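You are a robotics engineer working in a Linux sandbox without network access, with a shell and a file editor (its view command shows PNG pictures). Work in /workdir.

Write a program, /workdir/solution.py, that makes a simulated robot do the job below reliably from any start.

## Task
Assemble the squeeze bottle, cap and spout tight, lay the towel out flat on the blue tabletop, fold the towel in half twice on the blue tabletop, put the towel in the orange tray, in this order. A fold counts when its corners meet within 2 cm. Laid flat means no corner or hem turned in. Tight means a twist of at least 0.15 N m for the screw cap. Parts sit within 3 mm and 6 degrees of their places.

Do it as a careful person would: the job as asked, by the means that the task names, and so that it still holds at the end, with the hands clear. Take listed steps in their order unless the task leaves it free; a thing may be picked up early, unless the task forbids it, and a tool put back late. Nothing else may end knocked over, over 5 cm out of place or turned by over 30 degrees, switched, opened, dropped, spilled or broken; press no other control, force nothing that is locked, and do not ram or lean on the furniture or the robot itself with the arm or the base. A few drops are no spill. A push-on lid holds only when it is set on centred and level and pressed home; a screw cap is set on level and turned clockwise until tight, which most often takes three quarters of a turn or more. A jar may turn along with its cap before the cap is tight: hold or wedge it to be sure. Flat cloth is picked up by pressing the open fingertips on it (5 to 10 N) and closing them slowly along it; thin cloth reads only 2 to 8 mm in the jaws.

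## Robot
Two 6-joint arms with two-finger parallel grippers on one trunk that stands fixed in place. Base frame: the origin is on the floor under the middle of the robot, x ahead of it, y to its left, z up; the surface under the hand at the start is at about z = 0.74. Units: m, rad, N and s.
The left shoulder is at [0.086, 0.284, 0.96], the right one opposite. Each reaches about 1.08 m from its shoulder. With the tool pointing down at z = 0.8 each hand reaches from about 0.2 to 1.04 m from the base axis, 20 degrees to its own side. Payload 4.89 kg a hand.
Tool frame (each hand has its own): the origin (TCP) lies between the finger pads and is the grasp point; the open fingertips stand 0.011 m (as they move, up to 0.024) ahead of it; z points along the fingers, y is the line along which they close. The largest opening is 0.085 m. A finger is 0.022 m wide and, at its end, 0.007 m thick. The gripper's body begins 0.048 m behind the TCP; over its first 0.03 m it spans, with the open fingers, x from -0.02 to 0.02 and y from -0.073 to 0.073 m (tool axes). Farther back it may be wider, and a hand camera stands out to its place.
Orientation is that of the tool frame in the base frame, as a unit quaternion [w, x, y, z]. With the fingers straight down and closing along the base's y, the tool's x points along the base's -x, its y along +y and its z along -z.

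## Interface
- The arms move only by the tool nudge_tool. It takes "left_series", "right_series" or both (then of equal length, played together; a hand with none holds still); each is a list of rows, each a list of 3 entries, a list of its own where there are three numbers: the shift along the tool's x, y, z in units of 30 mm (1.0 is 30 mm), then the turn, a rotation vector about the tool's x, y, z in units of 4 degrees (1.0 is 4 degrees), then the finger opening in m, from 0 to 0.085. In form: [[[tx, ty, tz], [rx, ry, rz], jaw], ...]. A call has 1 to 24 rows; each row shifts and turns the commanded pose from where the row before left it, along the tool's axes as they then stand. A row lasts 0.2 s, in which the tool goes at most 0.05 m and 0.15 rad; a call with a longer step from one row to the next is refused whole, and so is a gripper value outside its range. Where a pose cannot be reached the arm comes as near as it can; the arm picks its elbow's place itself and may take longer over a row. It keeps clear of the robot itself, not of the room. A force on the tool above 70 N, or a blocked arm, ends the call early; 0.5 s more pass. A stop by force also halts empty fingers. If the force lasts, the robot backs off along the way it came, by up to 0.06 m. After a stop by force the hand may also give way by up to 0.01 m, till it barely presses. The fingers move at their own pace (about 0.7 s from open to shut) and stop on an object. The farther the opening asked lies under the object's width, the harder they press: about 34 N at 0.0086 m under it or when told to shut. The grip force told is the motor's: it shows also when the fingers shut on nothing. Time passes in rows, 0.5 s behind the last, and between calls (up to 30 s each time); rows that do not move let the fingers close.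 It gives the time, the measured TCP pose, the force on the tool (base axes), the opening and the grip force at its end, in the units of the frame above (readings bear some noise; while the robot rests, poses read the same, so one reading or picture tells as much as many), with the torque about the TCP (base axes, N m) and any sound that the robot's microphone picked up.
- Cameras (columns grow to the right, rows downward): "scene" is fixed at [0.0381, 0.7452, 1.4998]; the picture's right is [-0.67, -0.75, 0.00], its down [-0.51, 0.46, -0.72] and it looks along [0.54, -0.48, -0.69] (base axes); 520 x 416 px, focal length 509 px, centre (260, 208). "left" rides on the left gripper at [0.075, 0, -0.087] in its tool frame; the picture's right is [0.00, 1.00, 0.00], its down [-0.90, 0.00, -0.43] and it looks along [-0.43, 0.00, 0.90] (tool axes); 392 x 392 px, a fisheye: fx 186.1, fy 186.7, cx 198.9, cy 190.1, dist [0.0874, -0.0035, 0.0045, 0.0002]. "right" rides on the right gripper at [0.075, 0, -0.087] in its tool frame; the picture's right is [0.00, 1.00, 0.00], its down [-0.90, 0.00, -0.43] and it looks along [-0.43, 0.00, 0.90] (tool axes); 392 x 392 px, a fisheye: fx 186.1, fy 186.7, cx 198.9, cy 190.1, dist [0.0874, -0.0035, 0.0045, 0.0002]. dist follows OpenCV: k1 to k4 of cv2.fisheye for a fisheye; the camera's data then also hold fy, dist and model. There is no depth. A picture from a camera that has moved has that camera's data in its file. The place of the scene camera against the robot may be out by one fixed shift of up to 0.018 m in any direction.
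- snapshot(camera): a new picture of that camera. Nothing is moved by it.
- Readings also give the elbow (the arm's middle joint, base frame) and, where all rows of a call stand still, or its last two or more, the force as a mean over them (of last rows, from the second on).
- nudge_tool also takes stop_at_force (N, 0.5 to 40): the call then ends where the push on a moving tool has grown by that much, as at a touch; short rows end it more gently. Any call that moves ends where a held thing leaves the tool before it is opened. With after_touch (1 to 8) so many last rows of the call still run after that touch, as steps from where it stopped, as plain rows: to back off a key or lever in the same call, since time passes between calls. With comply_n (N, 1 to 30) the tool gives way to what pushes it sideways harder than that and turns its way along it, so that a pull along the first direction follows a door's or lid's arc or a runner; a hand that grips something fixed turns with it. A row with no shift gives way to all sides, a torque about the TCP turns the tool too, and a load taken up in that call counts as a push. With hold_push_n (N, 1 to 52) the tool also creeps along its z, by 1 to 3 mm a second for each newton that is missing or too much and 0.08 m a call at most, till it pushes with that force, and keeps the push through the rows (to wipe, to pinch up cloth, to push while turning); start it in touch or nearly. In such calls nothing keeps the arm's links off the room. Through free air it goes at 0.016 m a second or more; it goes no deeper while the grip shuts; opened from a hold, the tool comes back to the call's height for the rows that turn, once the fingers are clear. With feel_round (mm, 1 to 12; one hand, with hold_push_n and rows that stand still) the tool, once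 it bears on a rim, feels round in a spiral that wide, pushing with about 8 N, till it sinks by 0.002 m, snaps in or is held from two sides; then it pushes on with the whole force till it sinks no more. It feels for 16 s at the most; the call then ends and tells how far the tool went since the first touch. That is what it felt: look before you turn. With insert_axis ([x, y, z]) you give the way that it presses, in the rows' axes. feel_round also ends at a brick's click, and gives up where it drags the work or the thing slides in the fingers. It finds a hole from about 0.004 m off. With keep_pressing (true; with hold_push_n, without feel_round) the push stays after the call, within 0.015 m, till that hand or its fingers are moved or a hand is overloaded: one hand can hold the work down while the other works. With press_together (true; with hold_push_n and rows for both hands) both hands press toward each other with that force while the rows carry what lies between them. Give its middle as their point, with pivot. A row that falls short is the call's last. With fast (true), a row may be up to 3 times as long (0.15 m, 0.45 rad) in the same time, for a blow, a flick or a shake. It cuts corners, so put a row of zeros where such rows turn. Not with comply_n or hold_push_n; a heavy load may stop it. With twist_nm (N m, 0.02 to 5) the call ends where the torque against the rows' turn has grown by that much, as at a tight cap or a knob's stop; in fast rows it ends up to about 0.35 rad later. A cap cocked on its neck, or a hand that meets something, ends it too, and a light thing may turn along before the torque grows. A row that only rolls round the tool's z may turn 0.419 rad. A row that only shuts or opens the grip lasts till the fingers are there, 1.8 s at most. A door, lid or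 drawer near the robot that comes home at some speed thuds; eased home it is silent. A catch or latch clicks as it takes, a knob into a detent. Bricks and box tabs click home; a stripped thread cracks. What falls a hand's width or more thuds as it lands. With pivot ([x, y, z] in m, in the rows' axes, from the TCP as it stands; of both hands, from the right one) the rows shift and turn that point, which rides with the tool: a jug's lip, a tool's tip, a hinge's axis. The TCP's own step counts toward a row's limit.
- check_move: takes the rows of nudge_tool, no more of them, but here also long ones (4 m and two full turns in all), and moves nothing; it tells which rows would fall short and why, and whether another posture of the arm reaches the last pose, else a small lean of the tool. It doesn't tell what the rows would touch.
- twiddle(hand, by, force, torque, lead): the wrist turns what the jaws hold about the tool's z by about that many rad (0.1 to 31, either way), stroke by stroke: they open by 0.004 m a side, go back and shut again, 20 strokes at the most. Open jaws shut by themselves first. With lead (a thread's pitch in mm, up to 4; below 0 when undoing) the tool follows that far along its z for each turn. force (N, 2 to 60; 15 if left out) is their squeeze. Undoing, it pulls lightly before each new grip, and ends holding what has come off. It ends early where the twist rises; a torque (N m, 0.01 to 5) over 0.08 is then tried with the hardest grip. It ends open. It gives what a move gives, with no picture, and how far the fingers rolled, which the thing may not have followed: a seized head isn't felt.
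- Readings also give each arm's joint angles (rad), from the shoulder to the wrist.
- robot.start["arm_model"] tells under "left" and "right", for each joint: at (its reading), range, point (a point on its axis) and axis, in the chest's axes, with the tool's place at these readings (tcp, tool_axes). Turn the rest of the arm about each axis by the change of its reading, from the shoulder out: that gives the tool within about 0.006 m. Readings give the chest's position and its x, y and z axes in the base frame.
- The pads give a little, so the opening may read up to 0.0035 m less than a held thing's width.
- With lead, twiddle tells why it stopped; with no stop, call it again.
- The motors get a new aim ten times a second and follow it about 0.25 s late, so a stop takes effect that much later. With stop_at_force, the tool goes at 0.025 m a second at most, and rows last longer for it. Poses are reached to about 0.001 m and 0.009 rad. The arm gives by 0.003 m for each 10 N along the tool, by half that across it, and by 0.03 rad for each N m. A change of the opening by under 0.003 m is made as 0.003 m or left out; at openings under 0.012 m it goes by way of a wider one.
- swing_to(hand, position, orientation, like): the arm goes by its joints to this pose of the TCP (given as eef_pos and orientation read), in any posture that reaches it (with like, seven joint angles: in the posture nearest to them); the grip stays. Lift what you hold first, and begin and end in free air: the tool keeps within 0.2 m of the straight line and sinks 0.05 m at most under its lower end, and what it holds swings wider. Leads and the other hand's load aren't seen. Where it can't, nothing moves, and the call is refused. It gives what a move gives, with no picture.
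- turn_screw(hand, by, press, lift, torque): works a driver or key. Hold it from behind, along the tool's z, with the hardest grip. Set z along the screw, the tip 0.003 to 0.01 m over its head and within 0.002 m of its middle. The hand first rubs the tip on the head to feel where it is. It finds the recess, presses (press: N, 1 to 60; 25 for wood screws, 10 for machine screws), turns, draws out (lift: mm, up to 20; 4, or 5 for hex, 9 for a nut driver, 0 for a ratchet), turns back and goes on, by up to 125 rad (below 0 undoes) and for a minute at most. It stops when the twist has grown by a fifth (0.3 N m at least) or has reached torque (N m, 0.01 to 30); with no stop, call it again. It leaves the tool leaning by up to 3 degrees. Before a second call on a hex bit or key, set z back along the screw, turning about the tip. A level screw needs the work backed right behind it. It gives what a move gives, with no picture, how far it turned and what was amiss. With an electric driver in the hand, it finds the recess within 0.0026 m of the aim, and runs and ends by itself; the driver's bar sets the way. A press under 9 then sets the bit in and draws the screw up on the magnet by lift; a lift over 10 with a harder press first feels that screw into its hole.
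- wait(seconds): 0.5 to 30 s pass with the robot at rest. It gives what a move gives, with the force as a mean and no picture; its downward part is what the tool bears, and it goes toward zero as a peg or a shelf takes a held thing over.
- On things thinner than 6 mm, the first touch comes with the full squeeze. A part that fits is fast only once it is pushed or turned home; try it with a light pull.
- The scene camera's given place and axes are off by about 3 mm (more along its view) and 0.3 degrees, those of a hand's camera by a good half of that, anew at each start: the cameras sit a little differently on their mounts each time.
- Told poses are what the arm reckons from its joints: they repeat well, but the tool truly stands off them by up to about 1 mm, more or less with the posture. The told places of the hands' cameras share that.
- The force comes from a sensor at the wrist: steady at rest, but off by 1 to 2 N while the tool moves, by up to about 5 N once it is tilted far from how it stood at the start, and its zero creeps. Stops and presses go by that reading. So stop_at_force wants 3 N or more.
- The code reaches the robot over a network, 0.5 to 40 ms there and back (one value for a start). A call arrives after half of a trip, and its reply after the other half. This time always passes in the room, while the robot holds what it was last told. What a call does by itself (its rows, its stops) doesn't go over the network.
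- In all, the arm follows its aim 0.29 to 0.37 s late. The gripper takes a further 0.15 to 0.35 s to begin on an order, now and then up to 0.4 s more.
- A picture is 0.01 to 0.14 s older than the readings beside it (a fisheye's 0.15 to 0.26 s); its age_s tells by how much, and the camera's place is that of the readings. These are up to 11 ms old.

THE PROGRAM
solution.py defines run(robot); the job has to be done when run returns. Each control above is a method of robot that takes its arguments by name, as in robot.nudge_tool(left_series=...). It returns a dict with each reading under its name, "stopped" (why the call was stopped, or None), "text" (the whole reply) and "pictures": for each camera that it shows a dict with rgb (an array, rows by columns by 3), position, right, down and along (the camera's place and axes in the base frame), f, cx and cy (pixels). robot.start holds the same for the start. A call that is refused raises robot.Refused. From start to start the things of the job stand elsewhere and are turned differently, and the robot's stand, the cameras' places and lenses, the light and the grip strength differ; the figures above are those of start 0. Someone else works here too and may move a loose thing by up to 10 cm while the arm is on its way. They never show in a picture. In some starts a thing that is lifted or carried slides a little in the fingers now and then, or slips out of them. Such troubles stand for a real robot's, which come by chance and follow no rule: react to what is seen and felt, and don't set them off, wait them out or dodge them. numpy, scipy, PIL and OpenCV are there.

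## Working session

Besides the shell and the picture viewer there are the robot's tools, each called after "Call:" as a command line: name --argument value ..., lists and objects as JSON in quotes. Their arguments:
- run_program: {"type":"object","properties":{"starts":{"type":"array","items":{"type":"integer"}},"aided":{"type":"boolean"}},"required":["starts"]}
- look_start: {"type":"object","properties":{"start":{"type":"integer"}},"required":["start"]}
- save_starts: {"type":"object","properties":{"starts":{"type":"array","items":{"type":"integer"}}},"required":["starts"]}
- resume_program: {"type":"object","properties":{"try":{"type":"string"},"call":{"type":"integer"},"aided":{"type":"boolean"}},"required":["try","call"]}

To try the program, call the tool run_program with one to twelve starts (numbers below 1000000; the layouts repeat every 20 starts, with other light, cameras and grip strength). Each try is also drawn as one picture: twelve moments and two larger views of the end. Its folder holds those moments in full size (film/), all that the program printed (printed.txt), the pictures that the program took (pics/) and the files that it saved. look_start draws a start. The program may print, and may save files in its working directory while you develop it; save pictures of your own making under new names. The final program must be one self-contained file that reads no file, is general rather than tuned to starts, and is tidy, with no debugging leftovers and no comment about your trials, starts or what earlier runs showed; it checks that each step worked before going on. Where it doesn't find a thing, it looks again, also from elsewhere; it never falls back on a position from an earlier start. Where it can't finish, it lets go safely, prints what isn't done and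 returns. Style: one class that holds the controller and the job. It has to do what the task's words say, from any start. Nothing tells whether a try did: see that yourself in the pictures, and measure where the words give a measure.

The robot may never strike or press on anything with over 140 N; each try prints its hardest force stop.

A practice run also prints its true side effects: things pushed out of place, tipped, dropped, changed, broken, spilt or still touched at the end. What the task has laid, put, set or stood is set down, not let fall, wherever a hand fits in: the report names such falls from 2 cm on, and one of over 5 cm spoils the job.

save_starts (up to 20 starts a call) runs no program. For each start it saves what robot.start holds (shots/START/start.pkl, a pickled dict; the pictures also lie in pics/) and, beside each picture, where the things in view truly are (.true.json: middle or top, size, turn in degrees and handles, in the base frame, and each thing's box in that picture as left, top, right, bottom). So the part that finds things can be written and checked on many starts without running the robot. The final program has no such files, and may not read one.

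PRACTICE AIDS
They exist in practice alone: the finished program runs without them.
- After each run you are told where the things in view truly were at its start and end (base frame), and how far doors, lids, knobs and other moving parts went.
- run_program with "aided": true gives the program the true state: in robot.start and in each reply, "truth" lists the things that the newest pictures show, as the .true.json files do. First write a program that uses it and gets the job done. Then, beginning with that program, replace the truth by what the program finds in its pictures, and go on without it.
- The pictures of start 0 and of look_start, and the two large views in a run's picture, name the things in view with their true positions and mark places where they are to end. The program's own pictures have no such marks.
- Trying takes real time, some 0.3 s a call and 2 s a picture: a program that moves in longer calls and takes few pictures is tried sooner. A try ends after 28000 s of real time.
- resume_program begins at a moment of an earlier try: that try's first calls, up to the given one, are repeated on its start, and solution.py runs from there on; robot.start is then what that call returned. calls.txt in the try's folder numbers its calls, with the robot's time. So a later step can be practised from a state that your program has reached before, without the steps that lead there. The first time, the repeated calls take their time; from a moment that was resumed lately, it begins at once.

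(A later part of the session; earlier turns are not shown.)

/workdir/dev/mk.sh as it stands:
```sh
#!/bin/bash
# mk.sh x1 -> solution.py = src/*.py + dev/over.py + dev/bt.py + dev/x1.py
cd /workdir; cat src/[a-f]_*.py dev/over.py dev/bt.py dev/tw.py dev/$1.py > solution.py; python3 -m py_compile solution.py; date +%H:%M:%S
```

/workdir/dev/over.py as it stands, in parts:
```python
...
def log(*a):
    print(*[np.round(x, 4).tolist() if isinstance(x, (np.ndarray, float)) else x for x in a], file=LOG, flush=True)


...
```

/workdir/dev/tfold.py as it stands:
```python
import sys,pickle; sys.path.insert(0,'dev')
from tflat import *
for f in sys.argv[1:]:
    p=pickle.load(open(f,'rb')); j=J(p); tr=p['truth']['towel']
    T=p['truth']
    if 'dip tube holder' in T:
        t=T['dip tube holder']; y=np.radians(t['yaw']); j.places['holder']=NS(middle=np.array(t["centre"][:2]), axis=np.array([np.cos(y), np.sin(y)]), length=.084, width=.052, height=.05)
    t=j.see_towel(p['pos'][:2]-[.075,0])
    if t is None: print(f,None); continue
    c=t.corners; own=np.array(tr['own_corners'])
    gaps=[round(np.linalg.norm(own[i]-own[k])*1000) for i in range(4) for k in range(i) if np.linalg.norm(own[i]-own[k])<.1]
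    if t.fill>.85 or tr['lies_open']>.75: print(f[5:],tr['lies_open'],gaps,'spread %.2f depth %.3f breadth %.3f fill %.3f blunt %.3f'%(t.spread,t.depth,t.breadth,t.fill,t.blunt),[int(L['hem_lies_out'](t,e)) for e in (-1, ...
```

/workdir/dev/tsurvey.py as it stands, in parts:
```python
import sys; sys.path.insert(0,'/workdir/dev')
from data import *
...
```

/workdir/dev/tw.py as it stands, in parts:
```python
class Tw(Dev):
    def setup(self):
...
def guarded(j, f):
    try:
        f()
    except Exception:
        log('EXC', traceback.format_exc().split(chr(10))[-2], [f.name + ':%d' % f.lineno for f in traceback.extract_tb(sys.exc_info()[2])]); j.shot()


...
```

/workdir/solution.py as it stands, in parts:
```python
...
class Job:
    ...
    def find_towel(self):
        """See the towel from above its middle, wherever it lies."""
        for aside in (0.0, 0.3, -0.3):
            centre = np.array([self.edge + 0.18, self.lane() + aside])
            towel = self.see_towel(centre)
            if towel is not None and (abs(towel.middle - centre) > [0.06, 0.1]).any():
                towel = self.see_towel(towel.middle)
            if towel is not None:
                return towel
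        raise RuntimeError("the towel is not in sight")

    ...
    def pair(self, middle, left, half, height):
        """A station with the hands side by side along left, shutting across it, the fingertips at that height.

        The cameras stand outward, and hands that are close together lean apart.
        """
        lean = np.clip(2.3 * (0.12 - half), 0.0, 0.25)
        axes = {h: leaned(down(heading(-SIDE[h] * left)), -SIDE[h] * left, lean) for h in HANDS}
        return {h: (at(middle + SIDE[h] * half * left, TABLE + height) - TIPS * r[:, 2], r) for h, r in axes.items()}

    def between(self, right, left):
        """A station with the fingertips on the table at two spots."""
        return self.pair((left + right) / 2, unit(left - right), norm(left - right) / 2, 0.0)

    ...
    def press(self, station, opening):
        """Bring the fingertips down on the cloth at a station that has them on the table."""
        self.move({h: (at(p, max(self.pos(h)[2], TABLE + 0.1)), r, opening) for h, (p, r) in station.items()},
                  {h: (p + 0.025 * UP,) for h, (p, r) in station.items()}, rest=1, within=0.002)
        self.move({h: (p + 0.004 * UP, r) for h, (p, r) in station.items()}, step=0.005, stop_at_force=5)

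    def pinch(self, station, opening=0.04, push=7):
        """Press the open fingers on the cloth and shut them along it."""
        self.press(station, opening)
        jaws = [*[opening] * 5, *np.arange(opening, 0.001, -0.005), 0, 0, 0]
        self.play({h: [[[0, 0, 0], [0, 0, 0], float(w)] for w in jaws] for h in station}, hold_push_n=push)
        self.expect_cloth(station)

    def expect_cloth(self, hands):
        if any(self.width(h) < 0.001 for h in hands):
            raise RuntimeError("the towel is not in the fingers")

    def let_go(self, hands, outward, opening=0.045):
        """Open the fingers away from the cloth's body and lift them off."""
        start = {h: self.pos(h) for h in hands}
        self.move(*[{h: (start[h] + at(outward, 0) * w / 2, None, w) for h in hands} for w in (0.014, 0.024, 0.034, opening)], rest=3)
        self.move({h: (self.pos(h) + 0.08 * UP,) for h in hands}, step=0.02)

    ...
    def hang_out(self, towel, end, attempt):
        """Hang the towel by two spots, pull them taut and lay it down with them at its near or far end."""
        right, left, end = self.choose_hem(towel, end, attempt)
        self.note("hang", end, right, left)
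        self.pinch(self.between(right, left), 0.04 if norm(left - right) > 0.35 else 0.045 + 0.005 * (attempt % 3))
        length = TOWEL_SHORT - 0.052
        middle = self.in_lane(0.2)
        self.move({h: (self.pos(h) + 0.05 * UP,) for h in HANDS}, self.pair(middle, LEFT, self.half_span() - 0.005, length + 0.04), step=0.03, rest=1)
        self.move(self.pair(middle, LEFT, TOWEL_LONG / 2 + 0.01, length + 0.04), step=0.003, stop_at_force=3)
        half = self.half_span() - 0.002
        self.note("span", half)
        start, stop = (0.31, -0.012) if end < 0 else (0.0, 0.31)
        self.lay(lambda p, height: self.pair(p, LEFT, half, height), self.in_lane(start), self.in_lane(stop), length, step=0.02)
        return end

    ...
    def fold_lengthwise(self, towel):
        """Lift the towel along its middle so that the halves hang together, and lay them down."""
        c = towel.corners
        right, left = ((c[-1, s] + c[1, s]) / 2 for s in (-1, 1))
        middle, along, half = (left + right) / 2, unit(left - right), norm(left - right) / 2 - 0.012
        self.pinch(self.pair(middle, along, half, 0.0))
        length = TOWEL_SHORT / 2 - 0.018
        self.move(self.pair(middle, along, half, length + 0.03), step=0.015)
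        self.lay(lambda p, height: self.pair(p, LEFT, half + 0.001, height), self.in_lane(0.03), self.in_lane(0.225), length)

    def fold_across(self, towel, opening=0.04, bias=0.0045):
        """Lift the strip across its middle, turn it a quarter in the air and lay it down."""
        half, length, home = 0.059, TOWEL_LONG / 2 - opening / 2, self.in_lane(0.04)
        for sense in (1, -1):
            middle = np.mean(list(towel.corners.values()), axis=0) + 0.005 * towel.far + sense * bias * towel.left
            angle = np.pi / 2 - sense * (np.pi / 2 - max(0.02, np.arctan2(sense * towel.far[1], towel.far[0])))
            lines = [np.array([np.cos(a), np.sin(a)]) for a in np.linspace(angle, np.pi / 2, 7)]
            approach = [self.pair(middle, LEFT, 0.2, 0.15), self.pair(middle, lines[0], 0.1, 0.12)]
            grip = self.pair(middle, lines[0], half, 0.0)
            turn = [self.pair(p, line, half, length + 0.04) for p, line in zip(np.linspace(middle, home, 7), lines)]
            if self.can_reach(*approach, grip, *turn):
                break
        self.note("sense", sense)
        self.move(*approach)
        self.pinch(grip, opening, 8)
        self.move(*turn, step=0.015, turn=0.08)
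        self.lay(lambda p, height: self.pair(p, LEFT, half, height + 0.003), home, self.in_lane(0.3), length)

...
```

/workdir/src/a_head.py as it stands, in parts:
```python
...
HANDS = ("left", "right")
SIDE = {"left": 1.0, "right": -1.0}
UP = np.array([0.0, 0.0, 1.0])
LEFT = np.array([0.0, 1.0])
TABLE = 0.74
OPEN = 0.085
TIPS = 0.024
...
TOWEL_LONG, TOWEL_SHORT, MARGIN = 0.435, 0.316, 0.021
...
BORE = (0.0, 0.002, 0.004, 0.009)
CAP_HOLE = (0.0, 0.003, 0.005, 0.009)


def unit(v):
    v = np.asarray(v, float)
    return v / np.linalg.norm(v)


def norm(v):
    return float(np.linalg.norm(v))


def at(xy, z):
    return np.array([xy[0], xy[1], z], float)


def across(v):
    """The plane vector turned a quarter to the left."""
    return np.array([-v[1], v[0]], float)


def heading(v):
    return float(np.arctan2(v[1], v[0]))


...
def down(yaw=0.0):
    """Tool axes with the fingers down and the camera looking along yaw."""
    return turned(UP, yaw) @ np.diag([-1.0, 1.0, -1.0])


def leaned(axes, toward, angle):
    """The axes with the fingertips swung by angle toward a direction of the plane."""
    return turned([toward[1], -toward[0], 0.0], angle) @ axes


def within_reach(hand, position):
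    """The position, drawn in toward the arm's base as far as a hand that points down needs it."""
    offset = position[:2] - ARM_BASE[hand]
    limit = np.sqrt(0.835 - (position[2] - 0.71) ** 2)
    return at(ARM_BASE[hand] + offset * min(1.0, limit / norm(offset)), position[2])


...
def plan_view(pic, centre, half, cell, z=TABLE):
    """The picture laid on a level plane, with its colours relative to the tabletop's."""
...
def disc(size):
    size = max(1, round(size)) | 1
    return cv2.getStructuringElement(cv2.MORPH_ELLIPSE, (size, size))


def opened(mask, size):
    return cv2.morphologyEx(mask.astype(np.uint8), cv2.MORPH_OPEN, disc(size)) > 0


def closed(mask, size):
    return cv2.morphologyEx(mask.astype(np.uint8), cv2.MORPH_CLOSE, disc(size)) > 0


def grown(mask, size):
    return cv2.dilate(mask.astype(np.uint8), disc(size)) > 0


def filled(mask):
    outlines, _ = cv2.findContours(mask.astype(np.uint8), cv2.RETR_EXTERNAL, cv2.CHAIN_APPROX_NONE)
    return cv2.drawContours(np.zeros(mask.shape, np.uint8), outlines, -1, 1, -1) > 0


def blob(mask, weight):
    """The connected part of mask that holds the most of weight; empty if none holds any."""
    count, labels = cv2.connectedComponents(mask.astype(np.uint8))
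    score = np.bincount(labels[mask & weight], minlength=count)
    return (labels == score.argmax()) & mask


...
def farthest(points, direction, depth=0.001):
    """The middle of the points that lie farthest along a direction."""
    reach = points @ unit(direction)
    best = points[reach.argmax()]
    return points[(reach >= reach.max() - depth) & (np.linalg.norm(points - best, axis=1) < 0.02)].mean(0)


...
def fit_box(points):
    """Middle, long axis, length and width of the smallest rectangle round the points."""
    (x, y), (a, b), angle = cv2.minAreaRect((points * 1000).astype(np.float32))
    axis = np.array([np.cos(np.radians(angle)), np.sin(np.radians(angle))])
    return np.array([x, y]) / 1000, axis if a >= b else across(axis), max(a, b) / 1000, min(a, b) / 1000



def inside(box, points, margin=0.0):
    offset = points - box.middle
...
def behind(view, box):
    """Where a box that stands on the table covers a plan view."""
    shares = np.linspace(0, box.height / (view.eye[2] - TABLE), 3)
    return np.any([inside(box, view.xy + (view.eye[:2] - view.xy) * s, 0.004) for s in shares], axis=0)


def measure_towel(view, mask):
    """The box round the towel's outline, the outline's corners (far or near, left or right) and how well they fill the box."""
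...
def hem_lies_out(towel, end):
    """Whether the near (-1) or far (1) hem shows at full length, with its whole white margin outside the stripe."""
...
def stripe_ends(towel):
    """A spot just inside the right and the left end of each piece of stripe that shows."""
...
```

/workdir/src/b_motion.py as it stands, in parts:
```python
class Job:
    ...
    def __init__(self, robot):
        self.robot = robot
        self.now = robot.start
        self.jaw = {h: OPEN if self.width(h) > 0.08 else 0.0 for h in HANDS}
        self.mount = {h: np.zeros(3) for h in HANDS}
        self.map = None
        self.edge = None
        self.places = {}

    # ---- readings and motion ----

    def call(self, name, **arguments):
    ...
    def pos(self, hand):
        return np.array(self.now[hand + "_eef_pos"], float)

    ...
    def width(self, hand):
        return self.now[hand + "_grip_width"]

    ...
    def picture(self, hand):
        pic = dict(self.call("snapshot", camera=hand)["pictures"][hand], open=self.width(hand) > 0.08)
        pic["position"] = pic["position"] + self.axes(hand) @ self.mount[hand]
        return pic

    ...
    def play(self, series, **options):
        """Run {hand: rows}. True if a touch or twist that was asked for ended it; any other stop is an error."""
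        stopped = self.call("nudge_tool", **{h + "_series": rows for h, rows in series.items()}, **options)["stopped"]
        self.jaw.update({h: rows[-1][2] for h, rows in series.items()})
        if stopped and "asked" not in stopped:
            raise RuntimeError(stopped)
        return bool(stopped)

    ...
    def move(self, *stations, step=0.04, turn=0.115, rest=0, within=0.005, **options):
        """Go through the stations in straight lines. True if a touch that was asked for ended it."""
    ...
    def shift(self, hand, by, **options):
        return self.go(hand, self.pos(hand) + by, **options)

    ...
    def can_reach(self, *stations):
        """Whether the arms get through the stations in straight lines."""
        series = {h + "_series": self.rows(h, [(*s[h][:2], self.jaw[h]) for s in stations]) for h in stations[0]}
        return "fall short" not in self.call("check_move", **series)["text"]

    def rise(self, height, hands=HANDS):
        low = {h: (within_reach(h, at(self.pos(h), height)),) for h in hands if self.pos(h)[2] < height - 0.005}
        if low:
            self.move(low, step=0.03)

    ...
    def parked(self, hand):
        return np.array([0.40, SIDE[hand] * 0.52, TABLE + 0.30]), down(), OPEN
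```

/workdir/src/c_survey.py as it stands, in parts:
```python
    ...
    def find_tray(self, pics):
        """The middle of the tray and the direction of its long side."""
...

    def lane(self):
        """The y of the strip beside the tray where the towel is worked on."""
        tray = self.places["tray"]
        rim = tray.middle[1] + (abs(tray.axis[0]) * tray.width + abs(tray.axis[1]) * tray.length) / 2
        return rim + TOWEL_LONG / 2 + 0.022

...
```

View /tmp/a.png

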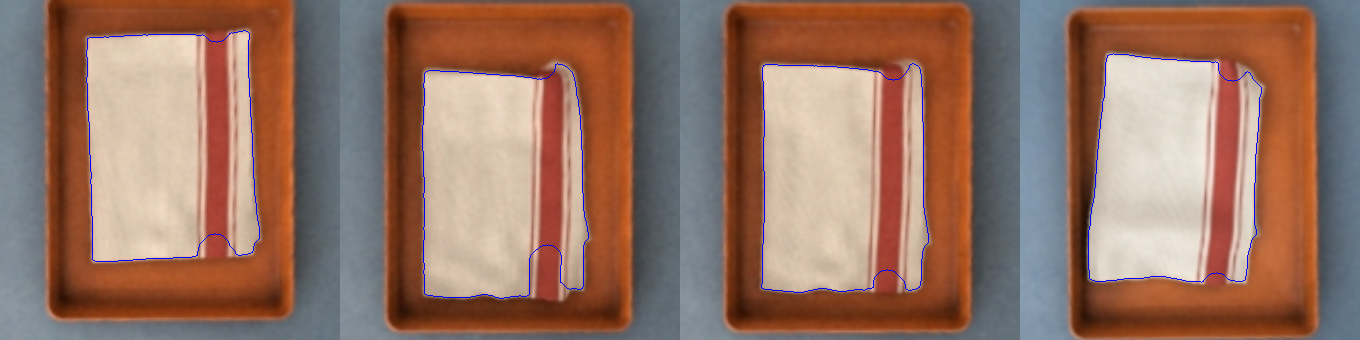

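```bash
cd /workdir && python3 - <<'EOF'
s=open('src/a_head.py').read()
s=s.replace('''def closed(mask, size):
    return cv2.morphologyEx(mask.astype(np.uint8), cv2.MORPH_CLOSE, disc(size)) > 0
''','''def hull(mask):
    if not mask.any():
        return mask
    return cv2.fillConvexPoly(np.zeros(mask.shape, np.uint8), cv2.convexHull(cv2.findNonZero(mask.astype(np.uint8))), 1) > 0
''')
s=s.replace('''min(a, b) / 1000



def inside''','''min(a, b) / 1000


def inside''')
open('src/a_head.py','w').write(s)
EOF
cat > src/e_towel.py <<'EOF'

    # ---- seeing the towel ----

    def look_down(self, centre):
        """A picture from high above a place, taken with the nearer hand while the other is parked."""
        hand, other = ("right", "left") if centre[1] < self.lane() + 0.15 else ("left", "right")
        self.rise(TABLE + 0.17)
        self.move({hand: (within_reach(hand, at(centre, TABLE + 0.28) + [0.075, 0, 0]), down(), OPEN), other: self.parked(other)}, rest=1)
        return self.picture(hand)

    def see_towel(self, centre):
        """The towel's shape as seen from above a place, or None if it isn't near there."""
        view = plan_view(self.look_down(centre), centre, 0.40, 0.001)
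        depth = view.xy[..., 0] - self.edge
        pale = view.seen & (depth > 0.003) & (depth < 0.45) & (view.warm > 0.19) & (view.green < 0.5) & ~grown(view.orange, 4)
        tray = behind(view, self.places["tray"])
        pale &= ~tray | hull(opened(tray & pale & (view.warm < 0.6) & (view.light > 0), 5))
        if "holder" in self.places:
            pale &= ~behind(view, self.places["holder"])
        mask = filled(blob(opened(pale, 4), opened(view.red, 5) & ~grown(view.orange, 15)))
        return measure_towel(view, mask) if mask.sum() > 5000 else None

    def find_towel(self, expected):
        """See the towel from above its middle, wherever it lies."""
        for centre in (expected, self.in_lane(0.18), self.places["tray"].middle, self.in_lane(0.18) + 0.3 * LEFT):
            towel = self.see_towel(centre)
            if towel is not None and (abs(towel.middle - centre) > [0.13, 0.1]).any():
                towel = self.see_towel(towel.middle)
            if towel is not None:
                return towel
        raise Failed("the towel is not in sight")

    def folds_in(self, towel):
        """0 for a towel that lies flat, 1 and 2 for one that is neatly folded so often, else None."""
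        if towel.fill < 0.93 or towel.blunt > 0.02 or towel.rim[:, 0].min() < self.edge + 0.012:
            return None
        if towel.depth > TOWEL_SHORT - 0.006 and hem_lies_out(towel, -1) and hem_lies_out(towel, 1):
            return 0
        if abs(towel.depth - TOWEL_SHORT / 2 - 0.004) < 0.009 and hem_lies_out(towel, -1):
            return 1
        if abs(towel.depth - TOWEL_LONG / 2 - 0.009) < 0.012 and abs(towel.breadth - TOWEL_SHORT / 2 - 0.006) < 0.013:
            return 2
        return None

    def note(self, *a):
        pass

    # ---- handling cloth ----

    def pair(self, middle, left, half, height):
        """A station with the hands side by side along left, shutting across it, the fingertips at that height.

        The cameras stand outward, and hands that are close together lean apart.
        """
        lean = np.clip(2.3 * (0.12 - half), 0.0, 0.25)
        axes = {h: leaned(down(heading(-SIDE[h] * left)), -SIDE[h] * left, lean) for h in HANDS}
        return {h: (at(middle + SIDE[h] * half * left, TABLE + height) - TIPS * r[:, 2], r) for h, r in axes.items()}

    def between(self, right, left):
        """A station with the fingertips on the table at two spots."""
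        return self.pair((left + right) / 2, unit(left - right), norm(left - right) / 2, 0.0)

    def in_lane(self, depth):
        return np.array([self.edge + depth, self.lane()])

    def half_span(self):
        tips = [self.pos(h) + TIPS * self.axes(h)[:, 2] for h in HANDS]
        return norm(tips[0] - tips[1]) / 2

    def press(self, station, opening):
        """Bring the fingertips down on the cloth at a station that has them on the table."""
        self.move({h: (at(p, max(self.pos(h)[2], TABLE + 0.1)), r, opening) for h, (p, r) in station.items()},
                  {h: (p + 0.025 * UP,) for h, (p, r) in station.items()}, rest=1, within=0.002)
        self.move({h: (p + 0.004 * UP, r) for h, (p, r) in station.items()}, step=0.005, stop_at_force=5)

    def pinch(self, station, opening=0.04, push=7, least=0.001):
        """Press the open fingers on the cloth and shut them along it."""
        self.press(station, opening)
        jaws = [*[opening] * 5, *np.arange(opening, 0.001, -0.005), 0, 0, 0]
        self.play({h: [[[0, 0, 0], [0, 0, 0], float(w)] for w in jaws] for h in station}, hold_push_n=push)
        self.expect_cloth(station, least)

    def scoop(self, hand, spot, inward):
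        """Pin all layers at a spot with one finger, and sweep their edge against it with the other."""
        opening, axes = 0.042, down(heading(across(inward)))
        self.press({hand: (at(spot - inward * opening / 2, TABLE + TIPS), axes)}, opening)
        sense = np.sign(axes[:2, 1] @ inward)
        gaps = [*[opening] * 4, *np.repeat(np.arange(opening, 0.0115, -0.005), 2), 0.005, 0.005, 0.005]
        self.play({hand: [[[0, float(sense * (old - new) / 2 / 0.03), 0], [0, 0, 0], float(new if new > 0.01 else 0.0)]
                          for old, new in zip([opening] + gaps, gaps)]}, hold_push_n=8)
        self.expect_cloth([hand], 0.003)

    def expect_cloth(self, hands, least=0.001):
        if any(self.width(h) < least for h in hands):
            raise Failed("the towel is not in the fingers")

    def let_go(self, hands, outward, opening=0.045):
        """Open the fingers away from the cloth's body and lift them off."""
        start = {h: self.pos(h) for h in hands}
        self.move(*[{h: (start[h] + at(outward, 0) * w / 2, None, w) for h in hands} for w in (0.014, 0.024, 0.034, opening)], rest=3)
        self.move({h: (self.pos(h) + 0.08 * UP,) for h in hands}, step=0.02)

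    def lay(self, half, start, end, length, step=0.014):
        """Lay down cloth that hangs by that length from both hands: its lower end is set down and dragged, the rest follows."""
        way = np.sign(end - start)
        spare = abs(end - start) - length
        path = [(start, length + 0.03), (start + 0.01 * way, length + 0.01), (start + 0.06 * way, length - 0.02),
                (start + (0.06 + spare) * way, length - 0.04), (end - 0.015 * way, 0.024), (end, 0.009)]
        stations = [self.pair(self.in_lane(depth), LEFT, half, height) for depth, height in path]
        self.move(stations[0], step=0.025, rest=4)
        self.expect_cloth(HANDS)
        self.move(*stations[1:], step=step)
        self.let_go(HANDS, (way, 0))

    def set_down(self):
        """Put whatever cloth is held up down in the lane and open the hands."""
        holding = [h for h in HANDS if 0.001 < self.width(h) < 0.02 and self.pos(h)[2] > TABLE + 0.06]
        idle = [h for h in HANDS if h not in holding]
        if idle:
            self.move({h: (None, None, max(0.05, self.jaw[h])) for h in idle}, rest=1, within=1)
            self.rise(TABLE + 0.17, idle)
        if len(holding) == 2:
            half = self.half_span()
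            self.move(self.pair(self.in_lane(0.10), LEFT, half, 0.2), self.pair(self.in_lane(0.28), LEFT, half, 0.012), step=0.02)
        elif holding:
            hand, side = holding[0], SIDE[holding[0]] * LEFT
            self.move({idle[0]: self.parked(idle[0]), hand: (within_reach(hand, at(self.pos(hand), TABLE + 0.33)),)}, step=0.03)
            self.move({hand: (at(self.in_lane(0.2) - 0.08 * side, TABLE + 0.33), down(heading(-side)))},
                      {hand: (at(self.in_lane(0.2) + 0.19 * side, TABLE + TIPS + 0.012),)}, step=0.02)
        if holding:
            self.let_go(holding, (0, 0))

    # ---- laying the towel out ----

    def spread(self, towel, attempt):
        """One step toward a towel that lies flat in the lane."""
        in_tray = inside(self.places["tray"], towel.view.xy[towel.mask]).mean()
        far = max(towel.corners[1, s][0] for s in (-1, 1)) - self.edge
        if in_tray > 0.03 or abs(towel.rim[:, 1] - self.lane()).max() > 0.31:
            self.fetch(towel)
        elif hem_lies_out(towel, 1) and towel.spread > 0.72 and far < TOWEL_SHORT:
            self.slide(towel)
        else:
            self.hang_out(towel, attempt)

    def fetch(self, towel):
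        """Bring a towel that lies astray into the lane with one hand."""
        inmost = cv2.distanceTransform(towel.mask.astype(np.uint8), cv2.DIST_L2, 5) * towel.view.cell
        points = towel.view.xy[inmost >= min(0.03, inmost.max())]
        spot = points[np.linalg.norm(points - self.in_lane(0.2), axis=1).argmin()]
        hand = "left" if spot[1] > self.lane() else "right"
        self.move({h: self.parked(h) for h in HANDS})
        self.pinch({hand: (at(spot, TABLE + TIPS), down())}, 0.05)
        self.shift(hand, 0.1 * UP)
        self.set_down()

    def choose_hem(self, towel, end, attempt):
        """Two spots to hang the towel by, right one first; the side, near (-1) or far (1); and whether they end a stripe."""
        whole = {}
        for right, left in stripe_ends(towel):
            if norm(left - right) > TOWEL_LONG - 0.055 and min(right[0], left[0]) > self.edge + 0.03:
                whole[int(np.sign((towel.middle - right) @ across(left - right)))] = right, left
        if whole:
            end = end if end in whole else -end
            return *whole[end], end, True
        view = towel.view
        usable = view.xy[..., 0] > self.edge + 0.04
        aside = 0.8 + 0.4 * np.sin(2.0 * attempt)
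        stripes, body = towel.stripes & ~grown(~view.red, 7), ~grown(~towel.mask, 31 + 10 * (attempt % 3))
        for area, ahead in ((stripes, end), (body, end), (body, 0), (towel.mask, 0))[self.misses > 1:]:
            points = view.xy[area & usable]
            if len(points):
                right, left = farthest(points, (ahead, -aside), 0.01), farthest(points, (0.6 * ahead, 1), 0.01)
                if left[1] - right[1] > 0.11:
                    return right, left, end, False
        return None

    def hang_out(self, towel, attempt):
        """Hang the towel by two spots, pull them taut and lay it down with them at its near or far end.

        The hem that trails comes to lie straight. A nearly flat towel is let go with its near hem just over the
        table's edge, where it drops open.
        """
        choice = self.choose_hem(towel, -self.held_end, attempt)
        if choice is None:
            return self.fetch(towel)
        right, left, end, whole = choice
        self.note("hang", end, right, left, whole)
        self.misses += 1
        self.pinch(self.between(right, left), 0.04 if whole else 0.045 + 0.005 * (attempt % 3))
        self.held_end, self.misses = end, 0
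        length, middle = TOWEL_SHORT - 0.052, self.in_lane(0.2)
        self.move({h: (self.pos(h) + 0.05 * UP,) for h in HANDS}, self.pair(middle, LEFT, self.half_span() - 0.005, length + 0.04), step=0.03, rest=1)
        self.move(self.pair(middle, LEFT, TOWEL_LONG / 2 + 0.01, length + 0.04), step=0.003, stop_at_force=3)
        start, stop = (0.0, 0.31) if end > 0 else (0.31, -0.012) if whole and towel.spread > 0.85 else (0.35, 0.05)
        self.lay(self.half_span() - 0.002, start, stop, length, step=0.02)

    def slide(self, towel):
        """Press shut fingers on the far corners and draw the towel away from the edge, which unrolls what trails."""
        c = towel.corners
        along = unit(c[1, 1] - c[1, -1])
        station = self.between(*[c[1, s] + 0.03 * across(along) - s * 0.016 * along for s in (-1, 1)])
        half = norm(station["left"][0] - station["right"][0]) / 2 + 0.002
        goal = self.pair(self.in_lane(TOWEL_SHORT + 0.008), LEFT, half, 0.0)
        self.note("slide")
        self.press(station, 0.0)
        self.play({h: [[[0, 0, 0], [0, 0, 0], 0.0]] * 4 for h in HANDS}, hold_push_n=4)
        ways = {h: self.axes(h).T @ at(goal[h][0] - station[h][0], 0) for h in HANDS}
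        count = int(np.clip(max(map(norm, ways.values())) / 0.006, 1, 24))
        self.play({h: [[(ways[h] / count / 0.03).tolist(), [0, 0, 0], 0.0]] * count for h in HANDS}, hold_push_n=4)
        self.move({h: (self.pos(h) + 0.05 * UP,) for h in HANDS}, step=0.02)

    # ---- folding and stowing ----

    def fold_lengthwise(self, towel):
        """Lift the towel along its middle so that the halves hang together, and lay them down."""
        c = towel.corners
        right, left = ((c[-1, s] + c[1, s]) / 2 for s in (-1, 1))
        middle, along, half = (left + right) / 2, unit(left - right), norm(left - right) / 2 - 0.012
        self.pinch(self.pair(middle, along, half, 0.0))
        length = TOWEL_SHORT / 2 - 0.018
        self.move(self.pair(middle, along, half, length + 0.03), step=0.015)
        self.lay(half + 0.001, 0.03, 0.225, length)

    def fold_across(self, towel):
        """Lift the strip across its middle, turn it a quarter in the air and lay it down.

        The half that comes to lie underneath goes the longer way round the crease, and is given that much more.
        """
        half, length = 0.059, TOWEL_LONG / 2 - 0.02
        for sense in (1, -1):
            middle = np.mean(list(towel.corners.values()), axis=0) + 0.005 * towel.far + sense * 0.008 * towel.left
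            angle = np.pi / 2 - sense * (np.pi / 2 - max(0.02, np.arctan2(sense * towel.far[1], towel.far[0])))
            lines = [np.array([np.cos(a), np.sin(a)]) for a in np.linspace(angle, np.pi / 2, 7)]
            approach = [self.pair(middle, LEFT, 0.2, 0.15), self.pair(middle, lines[0], 0.1, 0.12)]
            grip = self.pair(middle, lines[0], half, 0.0)
            turn = [self.pair(p, line, half, length + 0.04) for p, line in zip(np.linspace(middle, self.in_lane(0.04), 7), lines)]
            if self.can_reach(*approach, grip, *turn):
                break
        self.note("sense", sense)
        self.move(*approach)
        try:
            self.pinch(grip, 0.044, 9, least=0.003)
        except Failed:
            self.let_go(HANDS, (0, 0))
            self.move(*approach[::-1])
            raise
        self.move(*turn, step=0.015, turn=0.08)
        self.lay(half, 0.04, 0.3, length)

    def put_in_tray(self, towel):
        """Take the folded towel by the middle of its last crease and draw it over the tray's near rim into the tray."""
        hand, tray, c = "right", self.places["tray"], towel.corners
        inward = across(unit(c[1, 1] - c[1, -1]))
        spot = (c[1, 1] + c[1, -1]) / 2 + 0.028 * inward
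        self.scoop(hand, spot, inward)
        axes = down(heading(across(-tray.axis)))
        path = [(-0.18, 0.27), (-0.18, 0.22), (-0.11, 0.205), (-0.04, 0.165), (0.0, 0.125), (0.035, 0.08), (0.065, 0.05), (0.078, 0.018)]
        stations = [{hand: (at(tray.middle + along * tray.axis, TABLE + TIPS + height), axes)} for along, height in path]
        self.move({hand: (at(spot + 0.10 * inward, TABLE + TIPS + 0.185),)}, {hand: (at(spot + 0.12 * inward, TABLE + TIPS + 0.27),)},
                  *stations[:2], step=0.015, rest=2)
        self.expect_cloth([hand])
        self.move(*stations[2:], step=0.012)
        self.let_go([hand], tray.axis, 0.04)

    def do_towel(self):
        """Look, take the step that the towel is ready for, and look again; start over where a fold is not neat."""
        reached, expected = None, self.in_lane(0.22)
        for attempt in range(45):
            towel = self.find_towel(expected)
            folds, expected = self.folds_in(towel), self.in_lane(0.18)
            if folds and (reached is None or folds > reached + 1):
                folds = None
            reached = folds
            self.note("folds", folds, towel.depth, towel.breadth, towel.fill, towel.blunt)
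            self.done[1:] = [folds is not None, folds == 2, folds == 2 and bool(inside(self.places["tray"], towel.rim).all())]
            if all(self.done[1:]):
                return
            try:
                if folds is None:
                    self.spread(towel, attempt)
                elif folds == 0:
                    self.fold_lengthwise(towel)
                elif folds == 1:
                    self.fold_across(towel)
                else:
                    self.locate_tray()
                    self.put_in_tray(towel)
                    expected = self.places["tray"].middle
            except Failed as error:
                self.note("mishap", error)
                self.set_down()
        raise Failed("the towel does not come right")
EOF
python3 - <<'EOF'
import re
for f in ['src/b_motion.py','src/c_survey.py','src/d_bottle.py']:
    s=open('/workdir/'+f).read().replace('RuntimeError','Failed')
    if 'b_motion' in f:
        s=s.replace('''        self.places = {}
''','''        self.places = {}
        self.held_end, self.misses = 1, 0
        self.done = [False] * 4
''')
    if 'c_survey' in f:
        s=s.replace('''    def lane(self):''','''    def locate_tray(self):
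        """Look at the tray again, as it may have been moved."""
        for _ in range(3):
            old = self.places["tray"].middle
            self.places["tray"] = self.find_tray([self.look_down(old)])
            if norm(self.places["tray"].middle - old) < 0.02:
                return

    def lane(self):''')
    open('/workdir/'+f,'w').write(s)
s=open('/workdir/src/a_head.py').read()
s=s.replace('''CAP_HOLE = (0.0, 0.003, 0.005, 0.009)
''','''CAP_HOLE = (0.0, 0.003, 0.005, 0.009)

Failed = RuntimeError
''')
open('/workdir/src/a_head.py','w').write(s)
EOF
cat > dev/y8.py <<'EOF'


class T2(Tw):
    def locate_tray(self):
        super().locate_tray()
        t = self.places["tray"]
        log("  tray", t.middle, t.axis, t.length, t.width, self.truth["orange tray"]["centre"])


def run(robot):
    j = T2(robot); j.setup()
    def f():
        j.do_towel()
        log("END", j.now["time"])
    guarded(j, f)
EOF
dev/mk.sh y8; python3 dev/tfold.py runs/030_start[0-2]/p0{97,30,35,62,99}.pkl runs/03[56]*/p0[1-9]*.pkl 2>&1 | tail -5;  python3 dev/tfold.py runs/036*/p033.pkl runs/035*/p035.pkl runs/030_start2/p035.pkl runs/030_start2/p002.pkl runs/030_start2/p058.pkl
```

```text
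08:13:48
030_start2/p035.pkl 0.89 [] spread 0.93 depth 0.297 breadth 0.458 fill 0.940 blunt 0.018 [1, 0]
030_start1/p062.pkl 0.9 [] spread 0.94 depth 0.297 breadth 0.456 fill 0.957 blunt 0.015 [1, 0]
030_start2/p099.pkl 0.26 [19, 46, 30, 26, 21, 27] spread 0.27 depth 0.227 breadth 0.178 fill 0.920 blunt 0.024 [0, 0]
035_start2/p035.pkl 0.26 [22, 51, 29, 59, 36, 18] spread 0.26 depth 0.234 breadth 0.166 fill 0.928 blunt 0.018 [0, 0]
036_start2/p033.pkl 0.26 [11, 16, 6, 20, 9, 6] spread 0.27 depth 0.226 breadth 0.169 fill 0.974 blunt 0.009 [0, 0]
036_start2/p033.pkl 0.26 [11, 16, 6, 20, 9, 6] spread 0.27 depth 0.226 breadth 0.169 fill 0.974 blunt 0.009 [0, 0]
035_start2/p035.pkl 0.26 [22, 51, 29, 59, 36, 18] spread 0.26 depth 0.234 breadth 0.166 fill 0.928 blunt 0.018 [0, 0]
030_start2/p035.pkl 0.89 [] spread 0.93 depth 0.297 breadth 0.458 fill 0.940 blunt 0.018 [1, 0]
030_start2/p058.pkl 1.0 [] spread 1.02 depth 0.321 breadth 0.448 fill 0.975 blunt 0.011 [1, 1]
```

Call:
run_program --starts '[5,6,8,12,13,19]' --aided true

```text
start 5: the program ran to its end; ended at 1959 s after 562 calls; force stops 0; side effects: none; picture: runs/037_start5/film.png
truly, at the start (base frame, m): squeeze bottle middle [0.573, 0.496, 0.804], turned -69.0 degrees; dip tube middle [0.697, 0.352, 0.806], turned -124.0 degrees; screw cap middle [0.459, 0.248, 0.752], turned -114.0 degrees; spout middle [0.663, 0.309, 0.806], turned -124.0 degrees; towel middle [0.618, 0.1, 0.757], its own corners [[0.553, 0.05, 0.741], [0.592, -0.015, 0.741], [0.666, 0.214, 0.741], [0.573, 0.239, 0.741]], 30% lying open; blue tabletop top [0.67, 0.05, 0.74], turned 90.0 degrees; tray top [0.56, -0.315, 0.744], turned -90.0 degrees; orange tray middle [0.56, -0.315, 0.757], turned -90.0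 degrees; dip tube holder middle [0.684, 0.332, 0.765], turned -124.0 degrees
truly, at the end (base frame, m): squeeze bottle middle [0.573, 0.496, 0.804], turned -69.0 degrees; dip tube middle [0.697, 0.352, 0.806], turned -124.0 degrees; screw cap middle [0.514, 0.299, 0.757], turned 40.0 degrees; spout middle [0.663, 0.309, 0.806], turned -124.0 degrees; towel middle [0.411, 0.031, 0.734], its own corners [[0.299, 0.243, 0.682], [0.543, 0.227, 0.762], [0.562, -0.184, 0.743], [0.302, -0.182, 0.679]], 84% lying open; blue tabletop top [0.67, 0.05, 0.74], turned 90.0 degrees; tray top [0.56, -0.315, 0.744], turned -90.0 degrees; orange tray middle [0.56, -0.315, 0.757], turned -90.0 degrees; dip tube holder middle [0.684, 0.332, 0.765], turned -124.0 degrees

start 6: the program ran to its end; ended at 273 s after 96 calls; force stops 0; side effects: none; picture: runs/037_start6/film.png
truly, at the start (base frame, m): squeeze bottle middle [0.474, 0.227, 0.804], turned 119.0 degrees; dip tube middle [0.753, 0.202, 0.806], turned -101.0 degrees; screw cap middle [0.584, 0.212, 0.752], turned -165.0 degrees; spout middle [0.738, 0.15, 0.806], turned -101.0 degrees; towel middle [0.701, -0.038, 0.757], its own corners [[0.656, -0.115, 0.741], [0.723, -0.16, 0.741], [0.671, 0.067, 0.741], [0.623, 0.131, 0.741]], 30% lying open; blue tabletop top [0.72, -0.1, 0.74], turned 90.0 degrees; tray top [0.61, -0.465, 0.744], turned -90.0 degrees; dip tube holder middle [0.748, 0.179, 0.765], turned -101.0 degrees
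truly, at the end (base frame, m): squeeze bottle middle [0.474, 0.227, 0.804], turned 119.0 degrees; dip tube middle [0.753, 0.202, 0.806], turned -101.0 degrees; screw cap middle [0.584, 0.212, 0.752], turned -165.0 degrees; spout middle [0.738, 0.15, 0.806], turned -101.0 degrees; towel middle [0.596, -0.47, 0.748], its own corners [[0.5, -0.55, 0.751], [0.492, -0.541, 0.75], [0.491, -0.543, 0.752], [0.493, -0.542, 0.754]], 26% lying open; blue tabletop top [0.72, -0.1, 0.74], turned 90.0 degrees; tray top [0.61, -0.465, 0.744], turned -90.0 degrees; orange tray middle [0.61, -0.465, 0.757], turned -90.0 degrees; stoppers carton middle [0.87, -0.55, 0.767], turned -84.0 degrees; washed medium beaker middle [0.978, -0.45, 0.787], turned -77.0 degrees; ph strips carton middle [0.84, -0.7, 0.755], turned -87.0 degrees; washed large beaker middle [0.99, -0.56, 0.796], turned -66.0 degrees; washed medium beaker middle [0.99, -0.36, 0.787], turned -88.0 degrees; washed small beaker middle [0.978, -0.27, 0.776], turned -99.0 degrees; bottle labels carton middle [0.98, -0.71, 0.785], turned -90.0 degrees

start 8: the program ran to its end; ended at 1769 s after 582 calls; force stops 0; side effects: none; picture: runs/037_start8/film.png
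truly, at the start (base frame, m): squeeze bottle middle [0.769, 0.507, 0.804], turned -169.0 degrees; dip tube middle [0.853, 0.354, 0.806], turned -82.0 degrees; screw cap middle [0.878, 0.471, 0.752], turned 98.0 degrees; spout middle [0.856, 0.299, 0.806], turned -82.0 degrees; towel middle [0.715, 0.13, 0.758], its own corners [[0.654, 0.076, 0.741], [0.708, 0.01, 0.742], [0.744, 0.239, 0.741], [0.645, 0.209, 0.741]], 27% lying open; blue tabletop top [0.77, 0.05, 0.74], turned 90.0 degrees; tray top [0.66, -0.315, 0.744], turned -90.0 degrees; orange tray middle [0.66, -0.315, 0.757], turned -90.0 degrees
truly, at the end (base frame, m): squeeze bottle middle [0.769, 0.507, 0.804], turned -169.0 degrees; dip tube middle [0.853, 0.354, 0.806], turned -82.0 degrees; screw cap middle [0.878, 0.471, 0.752], turned 98.0 degrees; spout middle [0.856, 0.299, 0.806], turned -82.0 degrees; towel middle [0.612, 0.014, 0.743], its own corners [[0.458, 0.216, 0.741], [0.737, 0.197, 0.741], [0.759, -0.058, 0.743], [0.458, -0.099, 0.742]], 79% lying open; blue tabletop top [0.77, 0.05, 0.74], turned 90.0 degrees; tray top [0.66, -0.315, 0.744], turned -90.0 degrees; dip tube holder middle [0.856, 0.33, 0.765], turned -82.0 degrees; orange tray middle [0.66, -0.315, 0.757], turned -90.0 degrees; squeeze bottle leaflet middle [1.008, 0.218, 0.873], turned -91.0 degrees; washed small beaker middle [1.028, -0.12, 0.776], turned -99.0 degrees; washed medium beaker middle [1.04, -0.21, 0.787], turned -88.0 degrees; washed small beaker middle [1.04, -0.05, 0.776], turned -110.0 degrees; stoppers carton middle [0.92, -0.4, 0.767], turned -84.0 degrees; washed medium beaker middle [1.028, -0.3, 0.787], turned -77.0 degrees; washed large beaker middle [1.04, -0.41, 0.796], turned -66.0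 degrees

start 12: the program ran to its end; ended at 1798 s after 606 calls; force stops 0; side effects: none; picture: runs/037_start12/film.png
truly, at the start (base frame, m): squeeze bottle middle [0.69, 0.318, 0.804], turned -126.0 degrees; dip tube middle [0.871, 0.258, 0.806], turned -72.0 degrees; screw cap middle [0.824, 0.367, 0.752], turned -108.0 degrees; spout middle [0.884, 0.205, 0.806], turned -72.0 degrees; towel middle [0.685, 0.089, 0.757], its own corners [[0.644, 0.021, 0.741], [0.694, -0.031, 0.743], [0.704, 0.226, 0.741], [0.571, 0.205, 0.741]], 30% lying open; blue tabletop top [0.82, 0.0, 0.74], turned 90.0 degrees; tray top [0.71, -0.365, 0.744], turned -90.0 degrees; orange tray middle [0.71, -0.365, 0.757], turned -90.0 degrees
truly, at the end (base frame, m): squeeze bottle middle [0.69, 0.318, 0.804], turned -126.0 degrees; dip tube middle [0.871, 0.258, 0.806], turned -72.0 degrees; screw cap middle [0.824, 0.367, 0.752], turned -108.0 degrees; spout middle [0.884, 0.205, 0.806], turned -72.0 degrees; towel middle [0.562, -0.025, 0.734], its own corners [[0.456, -0.187, 0.686], [0.706, -0.172, 0.746], [0.712, 0.186, 0.741], [0.471, 0.181, 0.684]], 79% lying open; blue tabletop top [0.82, 0.0, 0.74], turned 90.0 degrees; tray top [0.71, -0.365, 0.744], turned -90.0 degrees; orange tray middle [0.71, -0.365, 0.757], turned -90.0 degrees

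start 13: the program ran to its end; ended at 496 s after 174 calls; force stops 0; side effects: none; picture: runs/037_start13/film.png
truly, at the start (base frame, m): squeeze bottle middle [0.606, 0.296, 0.804], turned 128.0 degrees; dip tube middle [0.806, 0.298, 0.806], turned -103.0 degrees; screw cap middle [0.717, 0.259, 0.752], turned 17.0 degrees; spout middle [0.79, 0.246, 0.806], turned -103.0 degrees; towel middle [0.679, 0.034, 0.758], its own corners [[0.578, 0.003, 0.741], [0.64, -0.066, 0.741], [0.734, 0.152, 0.741], [0.671, 0.176, 0.741]], 26% lying open; blue tabletop top [0.77, -0.05, 0.74], turned 90.0 degrees; tray top [0.66, -0.415, 0.744], turned -90.0 degrees; dip tube holder middle [0.8, 0.275, 0.765], turned -103.0 degrees; orange tray middle [0.66, -0.415, 0.757], turned -90.0 degrees; squeeze bottle leaflet middle [0.985, 0.183, 0.873], turned -96.0 degrees; lens tissues carton middle [0.89, 0.54, 0.757], turned -93.0 degrees
truly, at the end (base frame, m): squeeze bottle middle [0.606, 0.296, 0.804], turned 128.0 degrees; dip tube middle [0.806, 0.298, 0.806], turned -103.0 degrees; screw cap middle [0.717, 0.259, 0.752], turned 17.0 degrees; spout middle [0.79, 0.246, 0.806], turned -103.0 degrees; towel middle [0.646, -0.418, 0.748], its own corners [[0.548, -0.494, 0.745], [0.549, -0.478, 0.746], [0.541, -0.49, 0.758], [0.539, -0.486, 0.759]], 26% lying open; blue tabletop top [0.77, -0.05, 0.74], turned 90.0 degrees; tray top [0.66, -0.415, 0.744], turned -90.0 degrees; orange tray middle [0.66, -0.415, 0.757], turned -90.0 degrees; stoppers carton middle [0.92, -0.5, 0.767], turned -84.0 degrees; washed medium beaker middle [1.028, -0.4, 0.787], turned -77.0 degrees; ph strips carton middle [0.89, -0.65, 0.755], turned -87.0 degrees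; washed large beaker middle [1.04, -0.51, 0.796], turned -66.0 degrees; washed medium beaker middle [1.04, -0.31, 0.787], turned -88.0 degrees; washed small beaker middle [1.028, -0.22, 0.776], turned -99.0 degrees; bottle labels carton middle [1.03, -0.66, 0.785], turned -90.0 degrees

start 19: the program ran to its end; ended at 115 s after 44 calls; force stops 0; side effects: wu cloth is still touched; picture: runs/037_start19/film.png
truly, at the start (base frame, m): squeeze bottle middle [0.539, 0.102, 0.804], turned -130.0 degrees; dip tube middle [0.756, 0.256, 0.806], turned -60.0 degrees; screw cap middle [0.916, 0.267, 0.752], turned -115.0 degrees; spout middle [0.78, 0.207, 0.806], turned -60.0 degrees; towel middle [0.704, -0.059, 0.757], its own corners [[0.633, -0.116, 0.741], [0.701, -0.177, 0.741], [0.71, 0.067, 0.741], [0.67, 0.088, 0.741]], 26% lying open; blue tabletop top [0.82, -0.1, 0.74], turned 90.0 degrees; tray top [0.71, -0.465, 0.744], turned -90.0 degrees; dip tube holder middle [0.768, 0.235, 0.765], turned -60.0 degrees; orange tray middle [0.71, -0.465, 0.757], turned -90.0 degrees; lens tissues carton middle [0.94, 0.49, 0.757], turned -93.0 degrees
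truly, at the end (base frame, m): squeeze bottle middle [0.522, 0.125, 0.804], turned -145.0 degrees; dip tube middle [0.756, 0.256, 0.806], turned -60.0 degrees; screw cap middle [0.916, 0.267, 0.752], turned -115.0 degrees; spout middle [0.78, 0.207, 0.806], turned -60.0 degrees; towel middle [0.658, -0.182, 0.924], its own corners [[0.687, -0.136, 0.806], [0.66, -0.25, 0.812], [0.711, -0.177, 0.805], [0.683, -0.127, 0.811]], 12% lying open; blue tabletop top [0.82, -0.1, 0.74], turned 90.0 degrees; tray top [0.71, -0.465, 0.744], turned -90.0 degrees; orange tray middle [0.71, -0.465, 0.757], turned -90.0 degrees
```

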